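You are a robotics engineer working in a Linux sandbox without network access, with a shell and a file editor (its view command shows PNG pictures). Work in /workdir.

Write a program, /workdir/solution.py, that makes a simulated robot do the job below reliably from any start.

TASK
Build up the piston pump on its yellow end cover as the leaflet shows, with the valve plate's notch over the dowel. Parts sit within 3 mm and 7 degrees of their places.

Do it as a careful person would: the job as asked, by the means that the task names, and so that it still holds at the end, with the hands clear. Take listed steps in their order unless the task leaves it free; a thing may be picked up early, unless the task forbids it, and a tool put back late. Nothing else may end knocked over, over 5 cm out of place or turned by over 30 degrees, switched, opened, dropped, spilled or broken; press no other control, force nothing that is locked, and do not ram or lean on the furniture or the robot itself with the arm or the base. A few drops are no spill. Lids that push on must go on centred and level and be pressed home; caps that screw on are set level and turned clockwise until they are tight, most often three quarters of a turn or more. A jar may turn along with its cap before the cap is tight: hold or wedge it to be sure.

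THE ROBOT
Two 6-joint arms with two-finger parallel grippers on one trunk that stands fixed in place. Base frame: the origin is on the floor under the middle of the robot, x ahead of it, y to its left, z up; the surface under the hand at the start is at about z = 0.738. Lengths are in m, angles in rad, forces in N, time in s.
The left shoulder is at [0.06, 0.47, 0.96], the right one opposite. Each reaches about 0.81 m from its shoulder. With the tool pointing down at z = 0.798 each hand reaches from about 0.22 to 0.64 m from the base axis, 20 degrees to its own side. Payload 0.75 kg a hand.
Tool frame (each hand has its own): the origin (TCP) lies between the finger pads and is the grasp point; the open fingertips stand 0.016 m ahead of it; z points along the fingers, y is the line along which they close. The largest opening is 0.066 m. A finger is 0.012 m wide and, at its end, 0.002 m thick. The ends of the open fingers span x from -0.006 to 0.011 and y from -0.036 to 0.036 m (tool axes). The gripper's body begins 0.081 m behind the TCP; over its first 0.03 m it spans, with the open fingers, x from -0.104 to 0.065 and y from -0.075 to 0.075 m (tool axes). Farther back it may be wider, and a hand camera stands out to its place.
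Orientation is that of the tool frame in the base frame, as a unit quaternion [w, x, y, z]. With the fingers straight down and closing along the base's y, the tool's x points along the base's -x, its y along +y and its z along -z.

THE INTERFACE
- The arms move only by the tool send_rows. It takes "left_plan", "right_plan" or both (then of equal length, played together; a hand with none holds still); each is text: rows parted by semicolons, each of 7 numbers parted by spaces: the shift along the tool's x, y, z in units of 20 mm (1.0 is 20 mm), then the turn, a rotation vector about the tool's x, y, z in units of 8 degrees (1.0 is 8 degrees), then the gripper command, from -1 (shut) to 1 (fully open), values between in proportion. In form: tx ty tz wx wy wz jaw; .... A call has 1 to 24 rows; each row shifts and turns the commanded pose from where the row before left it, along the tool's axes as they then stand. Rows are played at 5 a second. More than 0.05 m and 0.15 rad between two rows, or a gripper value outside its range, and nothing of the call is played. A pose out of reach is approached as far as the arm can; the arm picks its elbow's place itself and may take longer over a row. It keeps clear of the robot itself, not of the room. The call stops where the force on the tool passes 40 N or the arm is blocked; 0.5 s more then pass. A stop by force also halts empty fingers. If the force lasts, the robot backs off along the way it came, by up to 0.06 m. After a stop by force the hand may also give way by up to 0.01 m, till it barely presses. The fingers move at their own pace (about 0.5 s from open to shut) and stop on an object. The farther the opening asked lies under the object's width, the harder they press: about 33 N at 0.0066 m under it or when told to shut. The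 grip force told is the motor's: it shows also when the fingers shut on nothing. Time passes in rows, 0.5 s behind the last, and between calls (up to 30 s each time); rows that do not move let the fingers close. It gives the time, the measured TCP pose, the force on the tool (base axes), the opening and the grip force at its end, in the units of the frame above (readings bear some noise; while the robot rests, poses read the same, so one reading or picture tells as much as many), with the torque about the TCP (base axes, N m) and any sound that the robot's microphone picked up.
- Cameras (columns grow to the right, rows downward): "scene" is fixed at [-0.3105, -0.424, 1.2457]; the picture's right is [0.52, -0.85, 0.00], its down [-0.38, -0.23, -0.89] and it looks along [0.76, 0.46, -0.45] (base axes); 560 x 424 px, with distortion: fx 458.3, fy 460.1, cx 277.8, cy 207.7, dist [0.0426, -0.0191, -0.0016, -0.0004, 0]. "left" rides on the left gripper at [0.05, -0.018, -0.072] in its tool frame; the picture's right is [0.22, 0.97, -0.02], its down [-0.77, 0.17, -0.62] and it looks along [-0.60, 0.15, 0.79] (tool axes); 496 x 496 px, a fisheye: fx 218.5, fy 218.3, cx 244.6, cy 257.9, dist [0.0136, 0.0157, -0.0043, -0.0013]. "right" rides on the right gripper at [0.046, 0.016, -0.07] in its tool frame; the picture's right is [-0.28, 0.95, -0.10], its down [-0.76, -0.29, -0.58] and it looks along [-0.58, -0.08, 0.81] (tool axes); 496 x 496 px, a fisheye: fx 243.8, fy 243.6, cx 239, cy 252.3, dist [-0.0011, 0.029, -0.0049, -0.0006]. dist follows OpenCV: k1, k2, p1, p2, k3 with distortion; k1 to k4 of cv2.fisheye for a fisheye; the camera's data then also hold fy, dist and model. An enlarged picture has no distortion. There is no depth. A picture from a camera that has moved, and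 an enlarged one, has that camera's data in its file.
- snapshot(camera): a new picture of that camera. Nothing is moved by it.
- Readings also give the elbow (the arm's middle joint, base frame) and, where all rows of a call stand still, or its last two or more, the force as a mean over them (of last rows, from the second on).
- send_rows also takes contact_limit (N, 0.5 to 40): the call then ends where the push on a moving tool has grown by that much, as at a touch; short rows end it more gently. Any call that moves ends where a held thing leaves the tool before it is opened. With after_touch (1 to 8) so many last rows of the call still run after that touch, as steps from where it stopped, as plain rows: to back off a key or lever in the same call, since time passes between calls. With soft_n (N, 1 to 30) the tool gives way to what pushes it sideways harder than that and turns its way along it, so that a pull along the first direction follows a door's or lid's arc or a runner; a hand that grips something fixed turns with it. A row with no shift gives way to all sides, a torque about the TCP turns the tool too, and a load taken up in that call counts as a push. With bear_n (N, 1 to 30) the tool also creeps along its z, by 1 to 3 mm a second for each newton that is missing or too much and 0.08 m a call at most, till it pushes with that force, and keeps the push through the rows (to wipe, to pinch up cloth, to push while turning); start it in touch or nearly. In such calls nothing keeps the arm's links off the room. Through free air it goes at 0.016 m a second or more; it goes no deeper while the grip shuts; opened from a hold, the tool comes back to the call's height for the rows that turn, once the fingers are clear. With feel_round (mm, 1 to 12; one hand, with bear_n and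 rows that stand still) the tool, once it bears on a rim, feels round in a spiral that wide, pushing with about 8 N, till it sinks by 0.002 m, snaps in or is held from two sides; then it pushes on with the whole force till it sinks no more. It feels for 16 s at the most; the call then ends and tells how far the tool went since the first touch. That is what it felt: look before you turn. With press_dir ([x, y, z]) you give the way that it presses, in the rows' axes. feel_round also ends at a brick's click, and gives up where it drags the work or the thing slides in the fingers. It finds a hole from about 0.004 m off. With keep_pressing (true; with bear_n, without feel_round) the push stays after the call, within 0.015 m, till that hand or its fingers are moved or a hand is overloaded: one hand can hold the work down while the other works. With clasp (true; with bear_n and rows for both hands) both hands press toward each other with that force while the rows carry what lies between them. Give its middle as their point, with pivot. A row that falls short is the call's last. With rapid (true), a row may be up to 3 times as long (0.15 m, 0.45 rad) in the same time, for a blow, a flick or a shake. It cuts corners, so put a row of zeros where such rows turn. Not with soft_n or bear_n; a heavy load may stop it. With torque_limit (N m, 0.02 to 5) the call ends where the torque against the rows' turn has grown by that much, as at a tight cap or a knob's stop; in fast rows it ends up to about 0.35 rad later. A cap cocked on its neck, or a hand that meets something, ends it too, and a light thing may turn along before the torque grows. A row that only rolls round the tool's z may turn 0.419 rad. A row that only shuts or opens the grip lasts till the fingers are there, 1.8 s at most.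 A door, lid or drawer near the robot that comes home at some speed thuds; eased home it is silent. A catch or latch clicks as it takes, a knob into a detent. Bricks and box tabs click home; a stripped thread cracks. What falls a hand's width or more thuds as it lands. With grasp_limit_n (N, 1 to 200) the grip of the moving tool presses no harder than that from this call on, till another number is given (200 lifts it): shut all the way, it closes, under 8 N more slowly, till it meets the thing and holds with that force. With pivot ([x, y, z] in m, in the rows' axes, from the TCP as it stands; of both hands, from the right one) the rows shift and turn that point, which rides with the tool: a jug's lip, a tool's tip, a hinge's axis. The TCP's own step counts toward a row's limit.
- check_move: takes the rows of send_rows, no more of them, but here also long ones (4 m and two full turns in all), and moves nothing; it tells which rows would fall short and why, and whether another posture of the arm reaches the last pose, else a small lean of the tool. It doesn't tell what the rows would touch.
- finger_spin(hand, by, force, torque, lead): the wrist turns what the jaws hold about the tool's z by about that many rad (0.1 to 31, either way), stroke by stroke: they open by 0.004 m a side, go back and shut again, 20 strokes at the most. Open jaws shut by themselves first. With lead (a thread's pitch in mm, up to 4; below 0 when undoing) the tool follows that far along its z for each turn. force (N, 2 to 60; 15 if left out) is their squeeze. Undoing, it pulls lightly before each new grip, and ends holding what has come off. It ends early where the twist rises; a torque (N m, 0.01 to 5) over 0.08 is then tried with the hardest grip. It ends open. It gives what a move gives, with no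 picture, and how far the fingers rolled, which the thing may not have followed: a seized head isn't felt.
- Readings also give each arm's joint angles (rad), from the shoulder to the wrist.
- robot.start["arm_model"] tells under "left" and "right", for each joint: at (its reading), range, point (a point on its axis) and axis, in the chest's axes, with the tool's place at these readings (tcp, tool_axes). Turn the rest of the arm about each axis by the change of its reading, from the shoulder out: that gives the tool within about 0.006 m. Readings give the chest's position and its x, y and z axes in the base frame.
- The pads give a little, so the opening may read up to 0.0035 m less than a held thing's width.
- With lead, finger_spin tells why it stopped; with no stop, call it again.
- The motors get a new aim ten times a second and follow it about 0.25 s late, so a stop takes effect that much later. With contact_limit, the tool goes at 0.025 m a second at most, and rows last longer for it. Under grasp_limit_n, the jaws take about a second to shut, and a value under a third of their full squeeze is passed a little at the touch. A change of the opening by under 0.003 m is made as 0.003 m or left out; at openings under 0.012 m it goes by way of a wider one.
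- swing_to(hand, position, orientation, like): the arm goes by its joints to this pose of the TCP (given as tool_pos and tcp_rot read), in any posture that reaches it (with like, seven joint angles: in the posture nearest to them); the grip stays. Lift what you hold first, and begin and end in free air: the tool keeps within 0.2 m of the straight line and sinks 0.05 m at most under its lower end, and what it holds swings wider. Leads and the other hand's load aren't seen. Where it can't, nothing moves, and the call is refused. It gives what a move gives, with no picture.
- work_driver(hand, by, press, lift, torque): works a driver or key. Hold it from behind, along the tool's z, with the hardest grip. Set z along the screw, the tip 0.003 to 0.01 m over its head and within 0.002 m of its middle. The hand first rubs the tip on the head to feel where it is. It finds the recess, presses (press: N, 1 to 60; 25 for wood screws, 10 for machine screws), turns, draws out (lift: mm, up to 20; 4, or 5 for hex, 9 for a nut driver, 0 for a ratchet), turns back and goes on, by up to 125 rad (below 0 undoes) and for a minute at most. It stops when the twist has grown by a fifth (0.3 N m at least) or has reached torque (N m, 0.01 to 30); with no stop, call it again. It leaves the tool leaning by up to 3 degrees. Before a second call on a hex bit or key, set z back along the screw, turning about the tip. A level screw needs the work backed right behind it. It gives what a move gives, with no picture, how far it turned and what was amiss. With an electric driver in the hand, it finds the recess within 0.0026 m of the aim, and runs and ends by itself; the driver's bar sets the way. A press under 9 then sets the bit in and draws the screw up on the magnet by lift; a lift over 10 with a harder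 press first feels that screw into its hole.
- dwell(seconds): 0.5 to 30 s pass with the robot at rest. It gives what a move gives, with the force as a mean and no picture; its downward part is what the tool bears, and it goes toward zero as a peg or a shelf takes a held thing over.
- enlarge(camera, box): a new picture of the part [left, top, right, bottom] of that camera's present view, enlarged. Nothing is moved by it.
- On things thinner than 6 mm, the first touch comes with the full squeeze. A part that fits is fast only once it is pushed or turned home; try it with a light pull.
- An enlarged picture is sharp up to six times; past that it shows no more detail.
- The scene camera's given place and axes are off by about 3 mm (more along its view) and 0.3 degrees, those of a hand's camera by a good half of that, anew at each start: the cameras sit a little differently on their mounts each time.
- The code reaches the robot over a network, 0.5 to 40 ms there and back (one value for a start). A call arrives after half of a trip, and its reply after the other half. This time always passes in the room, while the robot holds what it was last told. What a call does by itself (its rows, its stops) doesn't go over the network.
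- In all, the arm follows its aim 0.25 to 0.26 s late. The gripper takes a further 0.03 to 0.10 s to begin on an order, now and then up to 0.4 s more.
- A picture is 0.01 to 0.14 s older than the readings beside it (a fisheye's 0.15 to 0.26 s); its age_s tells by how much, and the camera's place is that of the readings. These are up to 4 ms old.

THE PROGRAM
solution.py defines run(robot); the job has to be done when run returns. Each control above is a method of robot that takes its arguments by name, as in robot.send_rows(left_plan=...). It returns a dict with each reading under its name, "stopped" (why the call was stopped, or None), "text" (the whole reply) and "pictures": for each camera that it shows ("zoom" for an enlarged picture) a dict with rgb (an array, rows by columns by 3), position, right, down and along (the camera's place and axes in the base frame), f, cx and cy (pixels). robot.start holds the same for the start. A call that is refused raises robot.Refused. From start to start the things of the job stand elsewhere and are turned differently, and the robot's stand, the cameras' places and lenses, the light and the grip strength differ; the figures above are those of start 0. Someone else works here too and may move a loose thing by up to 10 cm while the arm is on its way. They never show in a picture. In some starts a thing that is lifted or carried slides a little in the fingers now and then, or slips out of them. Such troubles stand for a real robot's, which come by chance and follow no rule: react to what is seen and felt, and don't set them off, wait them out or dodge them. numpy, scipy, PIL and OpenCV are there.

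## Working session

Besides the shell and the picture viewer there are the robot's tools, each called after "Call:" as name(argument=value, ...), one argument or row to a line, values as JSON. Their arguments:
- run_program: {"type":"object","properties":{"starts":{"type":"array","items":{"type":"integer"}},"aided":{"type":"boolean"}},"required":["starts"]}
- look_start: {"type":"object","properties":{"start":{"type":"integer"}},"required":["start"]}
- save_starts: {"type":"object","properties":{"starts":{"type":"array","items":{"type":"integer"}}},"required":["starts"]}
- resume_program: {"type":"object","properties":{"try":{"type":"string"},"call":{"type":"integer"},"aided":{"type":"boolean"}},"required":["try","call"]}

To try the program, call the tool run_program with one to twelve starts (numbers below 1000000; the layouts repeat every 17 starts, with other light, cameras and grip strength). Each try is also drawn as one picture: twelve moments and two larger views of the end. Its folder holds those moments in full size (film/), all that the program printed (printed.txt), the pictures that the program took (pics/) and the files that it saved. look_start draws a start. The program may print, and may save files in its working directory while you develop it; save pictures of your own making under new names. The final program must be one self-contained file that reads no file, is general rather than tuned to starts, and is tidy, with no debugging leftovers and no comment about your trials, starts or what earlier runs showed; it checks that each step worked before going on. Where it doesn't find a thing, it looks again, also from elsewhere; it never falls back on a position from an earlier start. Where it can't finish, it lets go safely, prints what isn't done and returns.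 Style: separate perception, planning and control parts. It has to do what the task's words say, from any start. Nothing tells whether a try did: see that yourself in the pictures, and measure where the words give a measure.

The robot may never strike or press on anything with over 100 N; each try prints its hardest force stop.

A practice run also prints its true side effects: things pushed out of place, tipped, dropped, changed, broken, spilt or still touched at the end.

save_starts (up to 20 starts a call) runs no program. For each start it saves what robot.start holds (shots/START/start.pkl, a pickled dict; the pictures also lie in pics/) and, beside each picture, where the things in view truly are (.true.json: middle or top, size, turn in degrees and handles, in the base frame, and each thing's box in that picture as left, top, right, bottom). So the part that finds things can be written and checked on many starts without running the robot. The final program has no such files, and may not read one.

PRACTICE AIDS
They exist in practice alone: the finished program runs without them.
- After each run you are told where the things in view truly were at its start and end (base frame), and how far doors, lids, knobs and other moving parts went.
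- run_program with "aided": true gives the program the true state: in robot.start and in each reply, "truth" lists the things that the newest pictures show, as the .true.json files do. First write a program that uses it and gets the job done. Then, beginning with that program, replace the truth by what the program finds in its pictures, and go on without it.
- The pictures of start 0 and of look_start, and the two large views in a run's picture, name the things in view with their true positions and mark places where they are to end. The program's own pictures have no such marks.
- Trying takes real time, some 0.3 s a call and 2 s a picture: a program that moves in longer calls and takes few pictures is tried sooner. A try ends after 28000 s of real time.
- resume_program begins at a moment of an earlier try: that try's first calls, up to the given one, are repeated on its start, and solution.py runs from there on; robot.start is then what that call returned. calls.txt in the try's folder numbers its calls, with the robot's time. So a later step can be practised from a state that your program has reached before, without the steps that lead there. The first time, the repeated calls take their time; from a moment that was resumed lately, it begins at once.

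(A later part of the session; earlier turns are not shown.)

```bash
cd /workdir; cat src/74_handler.py src/20_parts.py src/65_mover.py
```

```text
class Handler:
    """Picks parts up and puts them down."""

    def __init__(self, bench, mover):
        self.bench, self.mover, self.planner = bench, mover, mover.planner
        self.origin = None    # the station and the heading of the latest pick
        self.bad_spots = []    # where putting something down has failed

    def station(self, thing, pose=None):
        """Where and how the fingers take a thing as it lies, or would take it in another pose."""
        kind, pose = thing.kind, thing.pose if pose is None else pose
        foot = pose[2, 3] - (kind.radius if lies(pose) else kind.height)
        heights = self.bench.heights_round(thing, pose[:3, 3])
        floor = max(height for height in heights if height <= max(foot + 3 * MM, min(heights)))
        depth, play = min(kind.grip_depth, max(pose[2, 3] - floor, kind.height) - MM), 13 * MM
        if kind.slender and lies(thing.pose):
            depth, play = PROFILES[kind].grip_depth, 7 * MM
        return Station(pose, depth, min(2 * kind.radius + play, FULL_OPENING),
                       max(max(heights) + 8 * MM - foot, kind.grip_depth + 0.012, 0.02),
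                       self.bench.solids(thing), kind.mass)

    def pick(self, thing, plan):
        """Takes a thing and lifts it clear; returns the arm that holds it."""
        arm, kind = self.mover.arms[plan.hand], thing.kind
        station = self._come_over(arm, thing, plan)
        goal = station.grip(plan.pick_heading, plan.lean)
        point = apply(inverse(goal), thing.top)
        arm.approach(shifted(goal, (station.depth + 2 * MM) * UP), point, 1.6 * MM)
        if arm.lower(goal, point, 7 * MM) > 3 * MM:
            raise Failed(f"the fingers do not get round the {kind.name}")
        arm.hold = inverse(arm.tool) @ thing.pose
        arm.hold[1, 3] = 0
        self.origin = station, plan.pick_heading
        try:
            arm.set_opening(2 * kind.radius - 3 * MM, rows=5)
            arm.set_opening(0.0)
            arm.held = thing
            self.check_grip(arm)
            self._loosen(arm)
        except Failed:
            arm.held = None
            arm.set_opening(station.opening)
            raise
        arm.lift(station.rise, arm.foot, station.rise)
        self.check_grip(arm)
        return arm

    def _come_over(self, arm, thing, plan):
        """Brings the open fingers over a thing, looking on the way whether it is still there."""
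        station = self.station(thing)
        safe = max(station.rise, self.bench.calibration.table + 0.072 + station.depth - station.top[2])
        for height in sorted({safe, station.depth + 0.012}, reverse=True):
            self.mover.travel(arm, station.grip(plan.pick_heading, plan.lean, height))
            arm.set_opening(station.opening)
            arm.settle()
            if not self.bench.observe(arm, thing, 10 * MM):
                self.bench.lose(thing)
                raise Failed(f"the {thing.kind.name} is no longer where it was")
            station = self.station(thing)
        return station

    def _loosen(self, arm):
        """Makes a gripped part ready to be lifted."""
        thing, kind = arm.held, arm.held.kind
        if thing.on_pedestal and kind.hole <= WIDEST_SPIGOT:
            self._tip(arm)
        for _ in range(2):
            if self.planner.overload(arm.hand, arm.tool, arm.load) and thing.level and not thing.on_pedestal:
                points = np.vstack([hand_points(arm.opening),
                                    apply(arm.hold, cylinder_points(kind.radius, kind.height - 5 * MM, 3))])
                solids = [s for s in self.bench.solids(thing) if s.pose[2, 3] > thing.top[2] - kind.height + 3 * MM]
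                arm.bear(self.planner.drag(arm.hand, arm.tool, arm.load, points, solids), 0.0)

    def _tip(self, arm):
        """Tips a gripped plate toward the board's middle, so that the board stays down, until it gives.

        A plate that sits tight on its spigot would take the board along if it were simply lifted.
        """
        start, axis = arm.tool, upright(arm.held.top, heading_of(arm.tool))
        way = -np.sign(apply(inverse(axis), self.bench.fixtures[0].pose[:3, 3])[1])
        for first, last, rows, loose in ((0, 7, 20, 5), (7, 8, 24, 5), (8, 9, 24, 5), (9, 10, 24, 4.1)):
            arm.bear([axis @ make_pose(rot_x(way * angle * DEG)) @ inverse(axis) @ start
                      for angle in np.linspace(first, last, rows)], 4.0)
            if self.bench.observe_held(arm) and tilt_of(arm.tool @ arm.hold) > loose * DEG:
                return
        raise Failed(f"the {arm.held.kind.name} sits tight on its spigot")

    @staticmethod
    def check_grip(arm):
        if not arm.grips:
            raise Failed(f"the {arm.held.kind.name} is not in the fingers")

    @staticmethod
    def let_go(arm, station):
        thing, pose = arm.held, arm.tool @ arm.hold
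        thing.pose, thing.level, thing.mark, arm.held = pose, None, None, None
        arm.set_opening(station.opening, rows=3)
        arm.lift(max(pose[2, 3] - arm.tool[2, 3] + FINGER_END, station.depth) + 0.01, arm.hold[:3, 3])

    def spots(self, thing, side):
        """Places on the bare table with room for a thing, from that side of the robot (or its middle) outward."""
        table, *solids = self.bench.solids(thing)
        places = np.insert(self.bench.chart.open_places(0.04), 2, table.pose[2, 3], axis=1)
        room = np.min([solid.distances(places + 5 * MM * UP) for solid in solids], axis=0) - thing.kind.radius
        costs = norm(places[:, :2] - [0.37, -0.17 * side], axis=1) + 3 * np.maximum(0.08 - room, 0)
        chosen = []
        for index in np.argsort(costs)[:150]:
            if room[index] > 0.03 and all(norm(places[index] - other) > 0.055 for other in chosen + self.bad_spots):
                chosen.append(places[index])
        return chosen[:12]

    def set_down(self, arm, station, heading, symmetry=0):
        self.bad_spots.append(station.top - arm.held.kind.height * UP)
        self.mover.travel(arm, shifted(arm.placing(station.pose, heading, symmetry), 0.035 * UP), 0.7)
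        arm.settle()
        self.bench.observe_held(arm)
        goal = arm.placing(station.pose, heading, symmetry)
        arm.follow(straight(arm.tool, shifted(goal, 0.025 * UP)), 0.4)
        arm.lower(shifted(goal, -1.2 * MM * UP), arm.foot, 6 * MM, 4.0)
        self.let_go(arm, station)
        self.bad_spots.pop()

    def _best_move(self, thing, spots, poses_at, onward):
        """The plan and the station for the first spot that has a pose with a finite `onward` cost, or None."""
        here = self.station(thing)
        for spot in spots:
            options = []
            for there in (self.station(thing, pose) for pose in poses_at(spot)):
                plan = self.planner.plan(here, there, SIDE, int(thing.kind.keyed))
                if plan and np.isfinite(cost := onward(there)):
                    options.append((cost + plan.cost, plan, there))
            if options:
                return min(options, key=lambda option: option[0])[1:]
        return None

    def next_move(self, thing, hand, onward):
        """A move to where `onward` gives a finite cost, or else one that leads up to it, or None.

        A part that lies may have to be laid down another way round before it can be stood up.
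        """
        kind, yaws = thing.kind, np.arange(6) * TURN / 6
        spots = [spot for side in (SIDE[hand], 0, -SIDE[hand]) for spot in self.spots(thing, side)[:7]]

        def standing(spot):
            return [upright(spot + kind.height * UP, yaw) for yaw in (yaws if kind.keyed else yaws[:1])]

        def lying(spot):
            profile = PROFILES[kind]
            return [self.bench.bedded(profile, upright(spot, yaw)) @ profile.to_part for yaw in yaws]

        def raising(station):
            middle = station.top - kind.height / 2 * station.pose[:3, 2]
            there = self.station(thing, upright([*middle[:2], self.bench.calibration.table + kind.height]))
            plan = self.planner.plan(station, there, SIDE, 0)
            return plan.cost if plan else np.inf

        move = self._best_move(thing, spots, standing, onward)
        if move is None and kind.slender and lies(thing.pose):
            move = (self._best_move(thing, spots, standing, lambda station: 0.0)
                    or self._best_move(thing, spots, lying, raising))
        return move

    def relocate(self, thing, hand, onward):
        """Makes a thing's next move toward a place for that hand; tells whether there is one."""
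        if move := self.next_move(thing, hand, onward):
            plan, there = move
            self.planner.tried_plans.append(plan)
            self.set_down(self.pick(thing, plan), there, plan.place_heading, int(thing.kind.keyed))
        return move is not None

    def empty(self, arm):
        """Puts aside what a hand holds after a mishap, or notes that it has dropped it."""
        arm.settle()
        thing = arm.held
        thing.pose = arm.tool @ arm.hold
        if arm.opening < 3 * MM:
            arm.held = None
            self.bench.lose(thing)
            return
        rise = self.station(thing).rise
        arm.lift(rise, arm.foot, rise)
        lean = np.arctan2(arm.hold[0, 2], -arm.hold[2, 2])
        for spot in self.spots(thing, SIDE[arm.hand]):
            station = self.station(thing, upright(spot + thing.kind.height * UP))
            cost, heading = min((self.planner.station_cost(arm.hand, station, heading, lean), heading)
                                for heading in arm.chain.bearing(spot) + Planner.SPINS)
            if np.isfinite(cost):
                self.set_down(arm, station, heading)
                return
        self.set_down(arm, *self.origin)


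def arc(radius, z=0.0, centre=(0.0, 0.0), start=0.0, end=TURN, polarity=0, wall=0.0, bevel=0.0):
    """Edge samples on a level arc given in mm: position, tangent, polarity, wall and bevel.

    The polarity is 1 where the inside is known to be the brighter side, -1 for the outside.
    A wall of that depth under the arc faces outward, or inward if negative; where the camera
    sees it, the outline runs along its foot. A bevel, signed likewise, shows either of its edges.
    """
    count = int(np.clip(5 * radius, 30, 90) * (end - start) / TURN)
    angle = start + (np.arange(count) + 0.5) * (end - start) / count
    c, s, one = np.cos(angle), np.sin(angle), np.ones(count)
    return np.column_stack([(centre[0] + radius * c) * MM, (centre[1] + radius * s) * MM,
                            z * MM * one, -s, c, 0 * one, np.outer(one, [polarity, wall * MM, bevel * MM])])


def cylinder_points(radius, height, rings=2):
    rim = arc(radius / MM)[::2, :3]
    return np.vstack([rim - depth * UP for depth in np.linspace(0, height, rings)])


def line(start, end, count=6):
    """Edge samples on a straight line given in mm."""
    start, along = np.array(start) * MM, np.subtract(end, start) * MM
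    return np.array([[*(start + along * (i + 0.5) / count), *(along / norm(along)), 0, 0, 0]
                     for i in range(count)])


BORES = [19.5 * MM * direction(TURN / 4 + i * TURN / 7) for i in range(7)]
DOWEL = np.array([0.0, -25.0, 3.0]) * MM


def bore_edges(radius):
    return np.vstack([arc(radius, centre=bore / MM, bevel=5.87 - radius) for bore in BORES])


@dataclass(eq=False)
class Kind:
    """A kind of part. Its frame lies in the middle of its top face, with z up."""

    name: str
    radius: float
    height: float
    curves: list              # groups of edge samples, all of which show on the real thing
    berth: float = 0.0        # how far a pedestal raises it over the board, or the rack lets it sink
    hole: float = 0.0
    mass: float = 0.0
    symmetry: int = 0         # number of equal turns; 0 for a plain round part
    tint: int = 0             # 1 if it is more red than blue, -1 if more blue than red
    grip_depth: float = 0.0   # how far under the top the fingers end
    seated: float = 0.0       # height of its top over the cover's face in the finished pump

    def __post_init__(self):
        self.edges = np.vstack(self.curves)
        self.relief = (abs(self.edges[:, 7]) - self.edges[:, 2]).max()
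        self.groups = np.repeat(np.arange(len(self.curves)), [len(c) for c in self.curves])
        self.keyed = self.symmetry == 1
        self.wide = self.radius > 0.02
        self.slender = self.height > 4 * self.radius

    def edges_from(self, eye):
        """The edge samples as they show from a point in the part's frame."""
        edges = self.edges.copy()
        outward = np.cross(edges[:, 3:6], UP)
        facing = ((eye - edges[:, :3]) * outward).sum(1) * edges[:, 7] > 0
        edges[facing, 2] -= abs(edges[facing, 7])
        return edges


@dataclass(eq=False)
class Profile(Kind):
    """A slender part seen from the side. Its frame lies in its middle, with x toward the part's top."""

    bands: tuple = ()         # where, along x and in mm, brass or splines begin and end
    splined: bool = False
    slope: float = 0.0        # of its axis, when it lies on something level

    def edges_from(self, eye):
        roll = rot_x(np.arctan2(eye[1], eye[2]))
        return np.hstack([self.edges[:, :3] @ roll, self.edges[:, 3:6] @ roll, self.edges[:, 6:]])

    @property
    def to_part(self):
        """The part's own frame."""
        return make_pose(rot_y(TURN / 4), (self.radius, 0, 0))


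def flanks(radius, start, end):
    """Edge samples on the outline of a cylinder along x, given in mm."""
    return np.vstack([line((start, y, 0), (end, y, 0), 4 + int(end - start) // 3) for y in (-radius, radius)])


def girdle(radius, x, span=TURN / 3, polarity=0):
    """Edge samples on the upper part of a circle round x, given in mm."""
    edges = arc(radius, x, start=np.pi - span / 2, end=np.pi + span / 2, polarity=polarity)
    return np.hstack([edges[:, :3] @ rot_y(-TURN / 4), edges[:, 3:6] @ rot_y(-TURN / 4), edges[:, 6:]])


ON_PEDESTAL, IN_RACK = 9 * MM, -26 * MM
WIDEST_SPIGOT = 10 * MM

COVER = Kind("end cover", 70 * MM, 32 * MM,
             [arc(40.9), np.vstack([arc(4.15, centre=c, polarity=-1)
                                    for c in itertools.product((-44, 44), repeat=2)])],
             hole=30 * MM, symmetry=4, tint=1)
VALVE = Kind("valve plate", 29 * MM, 8 * MM,
             [arc(28.5, start=-80 * DEG, end=260 * DEG, bevel=0.4), arc(13.3, bevel=-1.1),
              np.vstack([arc(r, start=a - 48 * DEG, end=a + 48 * DEG)
                         for r in (16.1, 23) for a in (0, np.pi)]),
              np.vstack([line((-3, -28, 0), (-3, -23.5, 0)), line((3, -28, 0), (3, -23.5, 0)),
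                         line((-2.5, -23, 0), (2.5, -23, 0))])],
             ON_PEDESTAL, hole=12 * MM, mass=0.1, symmetry=1, grip_depth=4.8 * MM, seated=8 * MM)
SHAFT = Kind("drive shaft", 7.5 * MM, 130 * MM, [arc(5.5), arc(7.5, z=-2)],
             IN_RACK, mass=0.17, grip_depth=20 * MM, seated=108 * MM)
BARREL = Kind("cylinder barrel", 29 * MM, 44 * MM,
              [arc(28.45, bevel=0.45), arc(8.9, bevel=-1.05), bore_edges(6.6)],
              hole=8 * MM, mass=0.5, symmetry=7, grip_depth=20 * MM, seated=52 * MM)
SPRING = Kind("spring", 11 * MM, 12 * MM,
              [arc(10.8, z=-1.3, polarity=1, wall=9.4), arc(8.32, z=-1.3, polarity=-1, wall=-9.4)],
              hole=8 * MM, mass=0.01, tint=-1, grip_depth=9 * MM, seated=64 * MM)
GUIDE = Kind("ball guide", 12 * MM, 16 * MM, [arc(7.86), arc(8.87), arc(11.82, z=-8, wall=8)],
             hole=8 * MM, mass=0.02, tint=1, grip_depth=13.5 * MM, seated=80 * MM)
RETAINER = Kind("retainer plate", 29 * MM, 5 * MM,
                [arc(28.5, bevel=0.4), arc(10.3, bevel=-0.45), bore_edges(6.25)],
                ON_PEDESTAL, hole=10 * MM, mass=0.05, symmetry=7, grip_depth=9.5 * MM, seated=77 * MM)
PISTON = Kind("piston", 7.5 * MM, 55 * MM,
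              [arc(7.05, bevel=0.4), arc(5.2, polarity=-1), arc(4.37, polarity=1)],
              IN_RACK, mass=0.04, tint=1, grip_depth=7 * MM, seated=82 * MM)
THRUST = Kind("thrust plate", 29 * MM, 10 * MM, [arc(28.45, bevel=0.45), arc(9.5, bevel=-1.5)],
              ON_PEDESTAL, hole=8 * MM, mass=0.18, grip_depth=11.5 * MM, seated=92 * MM)


def rotor(count):
    """The retainer with that many pistons home in it; its frame lies level with their heads."""
    holes = [arc(6.25, -5, bore / MM, bevel=-0.38) for bore in BORES[count:]]
    heads = [arc(radius, 0, bore / MM, polarity=polarity)
             for bore in BORES[:count] for radius, polarity in ((5.2, -1), (4.37, 1))]
    return Kind("retainer plate", 29 * MM, 10 * MM, [np.vstack([arc(28.5, -5, bevel=0.4), *holes, *heads])])


ROTORS = [rotor(count) for count in range(8)]
PROFILES = {
    PISTON: Profile("piston", 27.5 * MM, 6.5 * MM,
                    [np.vstack([flanks(5.5, -25, 15), girdle(5.5, -25.5), girdle(3.5, -27.5)]),
                     np.vstack([flanks(5.5, 15.5, 22), flanks(7.5, 22.7, 27),
                                girdle(5.5, 15.3), girdle(7.5, 22.5), girdle(7.2, 27.4)])],
                    symmetry=1, grip_depth=10 * MM, bands=(15.3, 27.5), slope=2.3 * DEG),
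    SHAFT: Profile("drive shaft", 65 * MM, 7.5 * MM,
                   [flanks(7.5, -62, 62), np.vstack([girdle(7.5, -63), girdle(7.5, 63)])],
                   symmetry=2, grip_depth=68 * MM, bands=(-32, 6, 51, 64), splined=True)}
HELD_PISTON = replace(PROFILES[PISTON], curves=[
    *PROFILES[PISTON].curves, np.vstack([girdle(5.2, 27.5, TURN, -1), girdle(4.37, 27.5, TURN, 1)])])
ORDER = [VALVE, SHAFT, BARREL, SPRING, GUIDE, RETAINER, *[PISTON] * 7, THRUST]
MOST_DISTINCT_FIRST = [VALVE, RETAINER, BARREL, THRUST, PISTON, SPRING, GUIDE, SHAFT]

BOARD_SIZE = (0.19, 0.27, 0.009)
RACK_SIZE = (0.096, 0.176, 0.03)
LEAFLET_STAND, LEAFLET_HEIGHT, LEAFLET_SLOPE = (0.193, 0.42), 0.297, 63 * DEG


class Mover:
    """Takes one arm at a time to places over the bench, while the other waits at its own side."""

    def __init__(self, robot, bench, planner):
        self.bench, self.planner = bench, planner
        self.arms = {hand: Arm(robot, hand, bench.calibration) for hand in SIDE}
        self.parked = set()
        for hand, arm in self.arms.items():
            arm.partner = self.arms[OTHER[hand]]

    def _go(self, arm, goal, speed=1.0):
        points = hand_points(arm.opening)
        if arm.held:
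            kind = arm.held.kind
            points = np.vstack([points, apply(arm.hold, cylinder_points(kind.radius, kind.height, 3))])
        for leg in self.planner.route(arm.hand, arm.tool, goal, points, self.bench.solids(arm.held)):
            arm.follow(leg, speed)

    def _viewpoint(self, arm, place, height, spin, lean):
        eye = np.array([*place[:2], self.bench.calibration.table + height])
        tool = self.planner.viewpoint(arm.hand, eye, self.bench.solids(), -spin * SIDE[arm.hand], lean)
        if tool is None:
            raise Failed("there is no place to look from")
        return tool

    def park(self, arm):
        if arm.hand not in self.parked:
            self._go(arm, self._viewpoint(arm, [0.40, -0.42 * SIDE[arm.hand]], 0.33, 0.35, 30 * DEG))
            self.parked.add(arm.hand)

    def travel(self, arm, goal, speed=1.0):
        self.park(self.arms[OTHER[arm.hand]])
        self.parked.discard(arm.hand)
        self._go(arm, goal, speed)

    def look_from(self, arm, place, height, spin=0.35, lean=25 * DEG):
        """Brings the empty hand's camera over a place, that high over the table."""
        self.travel(arm, self._viewpoint(arm, place, height, spin, lean))
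        arm.set_opening(FULL_OPENING)
        arm.settle()

    def nearest_arm(self, place):
        return self.arms["left" if place[1] > 0 else "right"]
```

```bash
cd /workdir; cat src/40_bench.py dev/hooks.py dev/resume.py; cat tools/build.sh; ls runs | tail -30
```

```text
# ------------------------------------------------------------------------------------------------
# Perception: what stands on the bench
# ------------------------------------------------------------------------------------------------

PROFILE_FIT, GOOD_FIT, SURE_FIT, CERTAIN_FIT = 0.33, 0.5, 0.6, 0.72
FAINT_MATCH, LIKELY_MATCH = 0.3, 0.42


@dataclass(eq=False)
class Thing:
    kind: Kind
    pose: np.ndarray
    level: float = None     # height of its top over the table, if it stands upright on something known
    fitted: bool = False
    mark: Landmark = None

    @property
    def top(self):
        return self.pose[:3, 3]

    @property
    def on_pedestal(self):
        return abs((self.level or 0) - self.kind.height - BOARD_SIZE[2] - ON_PEDESTAL) < MM

    @property
    def solid(self):
        if self.kind is COVER:
            return Solid(self.pose, COVER.height, half=(0.064, 0.056))
        return Solid(self.pose, self.kind.height, self.kind.radius)


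class Bench:
    """The robot's knowledge of the parts, kept up to date by looking at them."""

    def __init__(self, calibration):
        self.calibration = calibration
        self.chart = Chart()
        self.things = []
        self.last_seen = {}
        self.fixtures = []
        self.standing_hand = []

    def all(self, kind, fitted=None):
        return [t for t in self.things if t.kind is kind and fitted in (None, t.fitted)]

    def lacks(self, kind):
        return len(self.all(kind)) < ORDER.count(kind)

    def lose(self, thing):
        """Notes that a thing is no longer where it was."""
        self.things.remove(thing)
        self.last_seen[thing.kind] = thing.top

    def lost_near(self, kind, place):
        return self.lacks(kind) and kind in self.last_seen and norm((self.last_seen[kind] - place)[:2]) < 0.04

    def solids(self, without=None):
        table = Solid(upright(self.calibration.table * UP), 0.2, 2.0)
        return [table, *self.fixtures, *self.standing_hand, *(t.solid for t in self.things if t is not without)]

    def heights_round(self, thing, place):
        """The heights of all that would be under a part at that place, or close beside it."""
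        solids = [*self.fixtures[:2], *(t.solid for t in self.things if t is not thing)]
        return [self.calibration.table, *(s.pose[2, 3] for s in solids if s.aside(place) < thing.kind.radius + 6 * MM)]

    def bedded(self, profile, pose):
        """The pose in which a slender part lies there, on what is under its middle or under its ends."""
        solids = [self.solids()[0], *self.fixtures[:2], self.all(COVER)[0].solid]
        tip, middle, top = (max(s.pose[2, 3] for s in solids if s.aside(apply(pose, (x * profile.radius, 0, 0))) < 0)
                            for x in (-0.9, 0, 0.9))
        tip, top = (middle, middle) if middle >= max(tip, top) else (tip, top)
        slope = profile.slope + np.arcsin((top - tip) / (2 * profile.radius))
        return make_pose(rot_z(np.arctan2(pose[1, 0], pose[0, 0])) @ rot_y(-slope),
                         [*pose[:2, 3], (tip + top) / 2 + profile.height])

    def view(self, arm, kind, pose, reach):
        """An enlarged view of a part near a pose, with the held part and taller neighbours masked."""
        view = arm.zoom(pose, kind.radius + reach, kind.relief)
        if view:
            to_camera = inverse(self.calibration.camera(view.stance))
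            mirrored = 1.5 * MM if kind is SPRING else 0.0
            for thing in self.things:
                top = arm.tool @ arm.hold if thing is arm.held else thing.pose
                above = top[2, 3] - pose[2, 3]
                if above > 3 * MM and thing.kind is not COVER and level_distance(top, pose) < 0.15:
                    view.hide_cylinder(to_camera @ top, thing.kind.radius + mirrored, min(thing.kind.height, above))
        return view

    def measure(self, arm, kind, pose, reach, yaws=None, lifts=(0.0,), tilt=LEVEL):
        """A good fit of a part near that pose, or None."""
        view = self.view(arm, kind, pose, reach)
        if view is None:
            return None
        guess = inverse(self.calibration.camera(view.stance)) @ pose
        fit = locate(view, kind, guess, reach, all_yaws(kind, 4 * DEG) if yaws is None else yaws, lifts, tilt)
        return fit if fit and fit.quality > GOOD_FIT else None

    def pose_of(self, fit, guess=None, spread=None):
        """A fit's pose in the base frame, blended with a guess if one is given."""
        camera = self.calibration.camera(fit.stance)
        return camera @ (fit.pose if guess is None else fit.blend(inverse(camera) @ guess, spread))

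    def level_of(self, thing, fit):
        """How badly a fit agrees with the likeliest support at its place, and the top's height on that one."""
        kind, table, place = thing.kind, self.calibration.table, self.pose_of(fit)[:3, 3]
        feet = [(0.0, max((kind.radius - 3 * MM - solid.aside(place) for solid in self.fixtures[:2]), default=0))]
        for solid, berth in zip(self.fixtures, (ON_PEDESTAL, IN_RACK)):
            feet += [(solid.height + rise, solid.aside(place)) for rise in {0, berth * (kind.berth == berth)}]
        feet += [(other.top[2] - table, 0) for other in self.things
                 if other.kind.wide and other is not thing and other.solid.aside(place) < 0]
        doubt = (0.0032 + 0.12 * MM / kind.radius) * norm(fit.pose[:3, 3]) + 0.2 * MM
        return min((np.hypot((table + foot + kind.height - place[2]) / doubt, np.clip(conflict / (4 * MM), 0, 3)),
                    foot + kind.height) for foot, conflict in feet)

    def record(self, thing, fit, stays=1.2 * MM):
        """Takes in a fit of an upright thing; farther off than `stays`, it has been moved."""
        seen, mark = self.pose_of(fit), thing.mark
        spread = spread_of(0.05, 0.3 * MM, 0.15 * DEG, 0.2)
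        guess = upright([*seen[:2, 3], self.calibration.table + thing.level], yaw_of(seen))
        seen = self.pose_of(fit, guess, spread) if stays < 0.01 else seen
        if (mark is None or abs(mark.level - thing.level) > MM or level_distance(seen, mark.pose) > stays
                or abs(wrap(yaw_of(seen) - mark.state[3])) * thing.kind.radius > stays):
            thing.mark = Landmark(np.append(seen[:3, 3], yaw_of(seen)), thing.level)
        self.calibration.add(fit, thing.mark)
        thing.pose = self.pose_of(fit, thing.mark.pose, spread)

    def record_loose(self, thing, fit):
        """Takes in a fit of a loose thing, which may lie askew or on something unknown."""
        disagreement, thing.level = self.level_of(thing, fit)
        if disagreement > 4 or tilt_of(self.pose_of(fit)) > 3 * DEG:
            thing.pose, thing.level, thing.mark = self.pose_of(fit), None, None
        else:
            self.record(thing, fit, stays=4 * MM)

    def observe(self, arm, thing, reach=8 * MM):
        """Looks at a thing again; tells whether it is there."""
        kind, before = thing.kind, thing.pose
        if kind.slender and lies(before):
            return self.observe_lying(arm, thing)
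        fit = self.measure(arm, kind, before, reach) if thing.level else None
        if not thing.fitted and (fit is None or fit.quality < CERTAIN_FIT):
            other = self.measure(arm, kind, before, reach, lifts=(-8 * MM, 0, 8 * MM),
                                 tilt=ASKEW if kind.wide else LEVEL)
            if fit is None or other and other.quality > fit.quality + 0.15:
                fit = other
        if fit:
            (self.record if thing.fitted else self.record_loose)(thing, fit)
        if kind is COVER and level_distance(thing.pose, before) > 2 * MM:
            self.carry([part for part in self.things if part.fitted and part is not thing], before, thing.pose)
        return fit is not None

    def observe_lying(self, arm, thing):
        """Looks at a slender part that has fallen over; tells whether it is there."""
        profile, reach = PROFILES[thing.kind], 0.012
        place = self.bedded(profile, thing.pose @ inverse(profile.to_part))
        if (view := self.view(arm, profile, place, reach)) is None:
            return False
        camera = self.calibration.camera(view.stance)
        guess = inverse(camera) @ place
        fit = locate(view, profile, guess, reach, np.arange(-24, 25, 2) * DEG, (0.0,), 2 * DEG)
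        if fit is None or fit.quality < PROFILE_FIT:
            return False
        score, pose = right_way_round(view, profile, fit.blend(guess, spread_of(0.05, 0.1 * MM, 0.1 * DEG, 0.5)))
        thing.pose = camera @ pose @ profile.to_part
        return score > 0.75

    def observe_rotor(self, arm):
        """Looks at the fitted retainer together with the pistons in it; tells whether it is there."""
        retainer, count = self.all(RETAINER)[0], len(self.all(PISTON, fitted=True))
        guess = shifted(retainer.pose, (PISTON.seated - RETAINER.seated) * UP)
        yaws = np.arange(-24, 25, 3) * DEG
        fit = (self.measure(arm, ROTORS[count], guess, 6 * MM, yaws)
               or self.measure(arm, ROTORS[count], guess, 0.014, yaws, tilt=ASKEW))
        if fit:
            seen = self.pose_of(fit, guess, spread_of(0.05, 0.3 * MM, 0.15 * DEG, 0.5))
            self.set_rotor(upright([*seen[:2, 3], retainer.top[2]], yaw_of(seen)))
        return fit is not None

    def set_rotor(self, pose):
        """Gives the fitted retainer a new pose; the pistons in it go along."""
        retainer = self.all(RETAINER)[0]
        self.carry([retainer, *self.all(PISTON, fitted=True)], retainer.pose, pose)

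    @staticmethod
    def carry(things, before, after):
        """Lets upright things go along with the motion from one upright pose to another."""
        for thing in things:
            pose = after @ inverse(before) @ thing.pose
            thing.pose, thing.mark = upright(pose[:3, 3], yaw_of(pose)), None

    def find_over(self, arm, thing, seat, highest):
        """Looks for a part on its seat and up to that far straight over it; tells whether it is there."""
        before = thing.pose
        for tilt in (LEVEL, ASKEW) if thing.kind.wide else (LEVEL,):
            for height in np.arange(0, highest + 4 * MM, 7 * MM):
                thing.pose = shifted(seat, height * UP)
                fit = self.measure(arm, thing.kind, thing.pose, 4 * MM + height / 20, lifts=(0, 3.5 * MM), tilt=tilt)
                if fit:
                    thing.pose = self.pose_of(fit, upright(thing.top, yaw_of(self.pose_of(fit))),
                                              spread_of(0.8 * MM + height / 15, 0.02, tilt, 0.5))
                    return True
        thing.pose = before
        return False

    def observe_held(self, arm):
        """Measures how the held part sits in the fingers; tells whether it was seen."""
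        kind, mount = arm.held.kind, self.calibration.mount(arm.hand)
        top_shows = (inverse(arm.hold) @ mount)[2, 3] > 0.03
        if not top_shows or (view := arm.zoom(arm.tool @ arm.hold, kind.radius + 7 * MM, kind.relief)) is None:
            return False
        yaws = np.arange(-20, 21, 4) * DEG if kind.symmetry else [0.0]
        for slides in np.array([(0, -4), (-8, -12), (4, -16)]) * MM:
            fit = locate(view, kind, inverse(mount) @ arm.hold, 7 * MM, yaws, slides,
                         (0.3 if kind.slender else 4) * DEG)
            if fit and fit.quality > GOOD_FIT:
                arm.hold = mount @ fit.pose
                return True
        return False

    def observe_swing(self, arm, watcher):
        """Measures from the side, with the other hand's camera, how a piston has swung in the fingers."""
        axis, head = arm.hold[:3, 2], arm.hold[:3, 3]
        hanging = (arm.tool @ make_pose(rot_y(np.arctan2(-axis[2], axis[0])), head)
                   @ upright((-HELD_PISTON.radius, 0, 0)))
        view = watcher.zoom(hanging @ upright(0.012 * UP), HELD_PISTON.radius + 6 * MM, 0.024)
        fit = view and locate_swung(view, inverse(self.calibration.camera(view.stance)) @ hanging)
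        if fit and fit.quality > GOOD_FIT:
            turn = np.cross(axis, (inverse(arm.tool) @ self.pose_of(fit))[:3, 0])
            arm.hold = to_pose(np.append(head, turn)) @ make_pose(arm.hold[:3, :3])

    def survey(self, arm):
        """A plain picture, which also goes into the chart."""
        view = arm.snapshot()
        self.chart.add(view, self.calibration.camera(view.stance), self.calibration.table)
        return view

    def scan(self, arm, kinds, least_match):
        """Adds the parts of those kinds that are under the hand's camera and are not yet known."""
        view = self.survey(arm)
        to_camera = inverse(self.calibration.camera(view.stance))
        for kind in kinds:
            for thing in self.things if kind not in self.last_seen else []:
                view.hide_cylinder(to_camera @ thing.pose, thing.kind.radius + MM, thing.kind.height)
            self._scan_standing(arm, view, kind, least_match)
            if kind.slender and self.lacks(kind) and (kind in self.last_seen or least_match < LIKELY_MATCH):
                self._scan_lying(arm, view, kind)

    def _candidates(self, view, kind, feet):
        camera, table = self.calibration.camera(view.stance), self.calibration.table
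        planes = [inverse(camera) @ upright([*camera[:2, 3], table + foot + kind.height]) for foot in feet]
        return [each for plane in planes for each in candidates(view, kind, plane, 0.7 * (camera[2, 3] - table), 24)]

    def _is_new(self, camera, point):
        """Whether the line of sight to a point passes clear of the tops of all known things."""
        ray = point - camera[:3, 3]
        return min(norm(np.cross(thing.top - point, ray)) for thing in self.things) > 0.012 * norm(ray)

    def _scan_standing(self, arm, view, kind, least_match):
        camera, tried, misses = self.calibration.camera(view.stance), [], 0
        for score, pose in sorted(self._candidates(view, kind, (3 * MM, 22 * MM)), key=lambda each: -each[0]):
            if score < least_match or misses == 7 or not self.lacks(kind):
                break
            place = camera @ pose
            sight = np.linspace(place[:3, 3] + 0.015 * UP, camera[:3, 3], 30)
            if (all(norm(np.cross(pose[:3, 3], ray)) > kind.radius for ray in tried)
                    and self._is_new(camera, place[:3, 3])
                    and view.shows(apply(pose, cylinder_points(kind.radius, 0, 1))).mean() > 0.8
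                    and all(solid.distances(sight).min() > 0 for solid in self.solids())):
                tried.append(pose[:3, 3] / norm(pose[:3, 3]))
                misses += not self.identify(arm, kind, place)

    def _scan_lying(self, arm, view, kind):
        camera, profile, found = self.calibration.camera(view.stance), PROFILES[kind], []
        for match, pose in self._candidates(view, profile, (0.0, COVER.height)):
            score, pose = right_way_round(view, profile, pose)
            found.append((match * score, Thing(kind, camera @ pose @ profile.to_part)))
        for score, thing in sorted(found, key=lambda each: -each[0])[:8]:
            if score > 0.19 and self.lacks(kind) and self._is_new(camera, thing.top) and self.observe_lying(arm, thing):
                self.things.append(thing)

    def identify(self, arm, kind, place):
        """Looks closely whether a part of that kind is near a pose, and adds it if so."""
        fallen = kind.wide and kind in self.last_seen
        lifts = self.calibration.table + np.array([0, 8, 17, 30]) * MM + kind.height - place[2, 3]
        fit = self.measure(arm, kind, place, 5 * MM, lifts=lifts, tilt=ASKEW if fallen else LEVEL)
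        thing = Thing(kind, place)
        if fit and fit.quality > SURE_FIT and (self.level_of(thing, fit)[0] < 2.6
                                               or fallen and fit.quality > CERTAIN_FIT):
            self.things.append(thing)
            self.record_loose(thing, fit)
        return thing in self.things


# ---- development hooks ----
import pickle, time, traceback
cv2.setNumThreads(1)
np.set_printoptions(precision=2, suppress=True, linewidth=220)
PICS=[];LOG=[];CALL=[0];TRUTH=[];NOW=[0.];JOB=[None];T0=time.time()
class _Robot:
    def __init__(s,r): s._r=r;s.start=r.start;s.Refused=r.Refused;s.note(r.start)
    def note(s,rep):
        for t in rep.get('truth',[]) or []:
            TRUTH[:]=[o for o in TRUTH if not(o['name']==t['name'] and ('piston' not in t['name'] or 'block' in t['name'] or norm(np.subtract(o['centre'],t['centre']))<.005))]+[t]
    def __getattr__(s,n):
        def f(**k):
            rep=getattr(s._r,n)(**k);CALL[0]+=1;s.note(rep);NOW[0]=rep.get('time',NOW[0])
            for c,p in (rep.get('pictures') or {}).items(): p['call']=CALL[0];p['cam']=c;PICS.append(CALL[0])
            if 'out of reach' in rep.get('text',''): say('REPLY',[l for l in rep['text'].split('\n') if 'reach' in l])
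            if rep.get('stopped') or 'ound' in rep.get('text','').replace('round',''): say('REPLY',rep.get('stopped'),[l for l in rep['text'].split('\n') if 'ound' in l])
            return rep
        return f
TRACE=open('trace.txt','w')
def say(*a): print('%4d %4.0f/%.0f'%(CALL[0],NOW[0],time.time()-T0),*a,flush=True,file=TRACE)
def wrapm(cls,name,after=None,before=None):
    old=getattr(cls,name)
    def f(*a,**k):
        if before: before(*a,**k)
        r=old(*a,**k)
        if after: after(r,*a,**k)
        return r
    setattr(cls,name,f)
def _v(r,v,p,st,mount,op,plane):
    v.pic={k:x for k,x in p.items() if k!='rgb'};v.op=op
    LOG.append(dict(t='view',pic=v.pic,hand=st.hand,joints=st.joints,load=st.load,mount=mount,op=op,plane=plane,cam=JOB[0].calibration.camera(st),table=JOB[0].calibration.table))
wrapm(View,'__init__',_v)
wrapm(Job,'__init__',before=lambda j,r:JOB.__setitem__(0,j))
_locate=locate
def locate(view,kind,guess,reach,yaws,lifts=(0.,),tilt=.5*DEG):
    f=_locate(view,kind,guess,reach,yaws,lifts,tilt)
    LOG.append(dict(t='fit',pic=view.pic,kind=kind.name if kind not in ROTORS else 'rotor%d'%ROTORS.index(kind),guess=guess,reach=reach,yaws=yaws,lifts=lifts,tilt=tilt,clear=cv2.imencode('.png',view.clear)[1],pose=f and f.pose,q=f and f.quality,cam=JOB[0].calibration.camera(view.stance)))
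    if f: d=to_motion(inverse(guess)@f.pose);say('  fit',view.stance.hand[0],kind.name,'q%.2f'%f.quality,d[:3]/MM,d[3:]/DEG)
    else: say('  fit',kind.name,None)
    return f
wrapm(Arm,'_send',lambda r,a,*x:LOG.append(dict(t='send',call=CALL[0],hand=a.hand,aim=a.aim,joints=a.joints,tool=a.tool,op=a.opening,terms=a.slack.terms.copy(),load=a.load,ft=a._ft)))
wrapm(Arm,'_read',lambda r,a,rep:setattr(a,'_ft',np.r_[rep[a.hand+'_ft_force'],rep[a.hand+'_ft_torque']]))
wrapm(Arm,'_drive',lambda r,a,path,ways,*x:LOG[-1].update(ways=ways,n=len(path)))
wrapm(Arm,'_best_shift',lambda r,a,*x:setattr(a,'_b',r))
def _st(r,a,g,p,*x,**k):
    LOG[-1].update(miss=a.miss(g,p),turn=to_motion(inverse(g)@a.tool)[3:],b=a._b);say('    step',a.miss(g,p)/MM,LOG[-1]['turn']/DEG,'f %.1f'%a.upward_force)
wrapm(Arm,'step',_st)
wrapm(Arm,'follow',lambda r,a,P,*x,**k:say('    follow',P[-1][:3,3]/MM,(a.tool[:3,3]-P[-1][:3,3])/MM))
wrapm(Arm,'set_opening',lambda r,a,o,*x,**k:say('    open %.1f -> %.1f'%(o/MM,a.opening/MM)))
wrapm(Handler,'pick',before=lambda j,t,p,*x,**k:say('PICK',t.kind.name,t.top/MM,p.hand,'lean %.0f head %.0f -> %.0f cost %.2f'%(p.lean/DEG,wrap(p.pick_heading)/DEG,wrap(p.place_heading)/DEG,p.cost),'real %.0f cpu %.0f'%(time.time()-T0,time.process_time())))
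wrapm(Bench,'record',lambda r,b,t,f,*x,**k:say('  rec',t.kind.name,t.top/MM,'%.1f'%(yaw_of(t.pose)/DEG),'dz %.1f'%((b.pose_of(f)[2,3]-t.top[2])/MM)))
wrapm(Bench,'observe_held',lambda r,b,a:say('  HELD',a.held.kind.name,r,to_motion(a.hold@inverse(a._h))[3:]/DEG,(a.hold-a._h)[:3,3]/MM,'tilt %.1f'%(tilt_of(a.tool@a.hold)/DEG),'M %.2f'%norm(a._ft[3:5])),lambda b,a:setattr(a,'_h',a.hold))
def _sw(r,b,a,w):
    LOG.append(dict(t='swing',call=CALL[0],tool=a.tool,hold=a._h,cam=w.camera));say('SWING',r,to_motion(a.hold@inverse(a._h))[3:]/DEG)
wrapm(Bench,'observe_swing',_sw,lambda b,a,w:setattr(a,'_h',a.hold))
wrapm(Bench,'observe_lying',lambda r,b,a,t:say('LYING',t.kind.name,r,t.top/MM,t.pose[:3,2]))
wrapm(Fitter,'_enter',lambda r,j,a,*x:say('ENTER',r))
wrapm(Handler,'set_down',before=lambda j,a,st,*x:say('SETDOWN',a.hand,a.held.kind.name,st.top/MM))
wrapm(Job,'recover',before=lambda j:(say('RECOVER'),_ck(j,'rk')))
wrapm(Arm,'approach',lambda r,a,g,p,t:say('  APPROACH',a.miss(g,p)/MM))
wrapm(Fitter,'insert',lambda r,j,a,*x:say('INSERT',a.held.kind.name,r))
wrapm(Bench,'observe_rotor',lambda r,b,a:say('  ROTOR',a.hand,r,(b.all(RETAINER)[0].top-b.all(COVER)[0].top)/MM,'%.1f'%(yaw_of(b.all(RETAINER)[0].pose)/DEG)))
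wrapm(Bench,'find_over',lambda r,b,a,t,seat,*x:say('SITS',t.kind.name,None if not r else (t.pose-seat)[:3,3]/MM,'' if not r else '%.1f'%(wrap(yaw_of(t.pose)-yaw_of(seat),TURN/max(t.kind.symmetry,1))/DEG)))
wrapm(Bench,'record_loose',lambda r,b,t,f:t.level or say('  ODD',t.kind.name,t.top/MM,'tilt %.1f'%(tilt_of(t.pose)/DEG)))
wrapm(Arm,'lower',lambda r,a,*x,**k:say('  LOWER %.1f f %.1f -> %.1f'%(r/MM,a._f0,a.upward_force)),lambda a,*x,**k:setattr(a,'_f0',a.upward_force))
wrapm(Steady,'hold',lambda r,s:say('STEADY %.0f %.0f F%.0f'%(s.heading/DEG,s.lean/DEG,s.force),s.arm._ft))
wrapm(Arm,'_restate_aim',lambda r,a:say('RESTATE',a.hand,(a.tool-a._t)[:3,3]/MM),lambda a:setattr(a,'_t',a.tool))
wrapm(Arm,'press',lambda r,a,g,p,l:say('  PRESS left %.1f force %.1f'%(r/MM,l),a.miss(g,p)/MM))
wrapm(Arm,'bear',lambda r,a,P,f:say('    bear',a.hand[0],'%.1f'%f,a.tool[2,3]/MM,(a.tool-P[-1])[:3,3]/MM,a.upward_force))
wrapm(Failed,'__init__',lambda r,e,*x:say('TROUBLE',*x))
class _P(pickle.Pickler):
    def persistent_id(s,o):
        if isinstance(o,_Robot): return 'ROBOT'
        if isinstance(o,Kind) or (isinstance(o,type) and globals().get(o.__name__) is o): return [k for k,v in globals().items() if v is o][0]
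class _U(pickle.Unpickler):
    def persistent_load(s,n): return globals()[n]
def _ck(j,n='ck'): say('CHECKPOINT',n,j.pump.to_do()[0].name);j._rec=n=='rk';_P(open('ck_%d.pkl'%CALL[0],'wb'),1).dump(j)
wrapm(Job,'fit_next',before=_ck)
wrapm(Job,'gather_pistons',before=_ck)
_run=run
def run(robot):
    try: _run(_Robot(robot))
    except BaseException: print(traceback.format_exc()[-300:]);say(traceback.format_exc())
    finally:
        c=JOB[0].calibration
        say('END real %.0f cpu %.0f'%(time.time()-T0,time.process_time()))
        pickle.dump(dict(log=LOG,piccalls=PICS,truth=TRUTH,errors=c.errors,table=c.table,mounts=c.nominal_mounts,things=[(t.kind.name,t.pose,t.fitted) for t in JOB[0].bench.things]),open('log.pkl','wb'))
def _load(robot):
    global ROBOT
    import base64,zlib,io
    ROBOT=robot;job=JOB[0]=_U(io.BytesIO(zlib.decompress(base64.b64decode(CK)))).load();CALL[0]=CKCALL
    for h,a in job.mover.arms.items(): a.partner=job.mover.arms[OTHER[h]];a.__dict__.setdefault('aim_known',False)
    for k,v in dict(ahead=0.,gripping=False,force=6.).items(): job.steady.__dict__.setdefault(k,v)
    job.handler.bad_spots=[]
    return job
def _run(robot):
    job=_load(robot)
    first=[job._rec]
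    def step():
        if first and first.pop(): raise Failed('resumed')
        if job.pump.to_do()[0] is VALVE: job.gather_pistons()
    job.attempt(step)
    for _ in range(globals().get('NPARTS',99)):
        if job.pump.to_do(): job.attempt(job.fit_next)
    job.withdraw()
#!/bin/bash
# [CK=runs/X/ck_N.pkl] build.sh [dev files...]  -> solution.py
cd /workdir; cat src/[0-9]*.py > solution.py
if [ -n "$CK" ]; then python3 -c "
import base64,zlib,re
print('\n\nCK=%r;CKCALL=%s'%(base64.b64encode(zlib.compress(open('$CK','rb').read())),re.findall(r'ck_(\d+)','$CK')[0]))" >> solution.py; fi
for f in "$@"; do cat dev/$f.py >> solution.py; done; python3 -c "import ast;ast.parse(open('solution.py').read())" && wc -l solution.py
054_start183
054_start184
055_start182
056_start188
056_start194
056_start195
056_start202
056_start203
056_start204
056_start206
056_start207
056_start208
056_start209
056_start210
056_start213
057_start128
058_start179
059_start179
060_start214
060_start215
060_start216
060_start217
060_start218
060_start219
060_start220
060_start221
060_start226
060_start228
060_start229
060_start230
```

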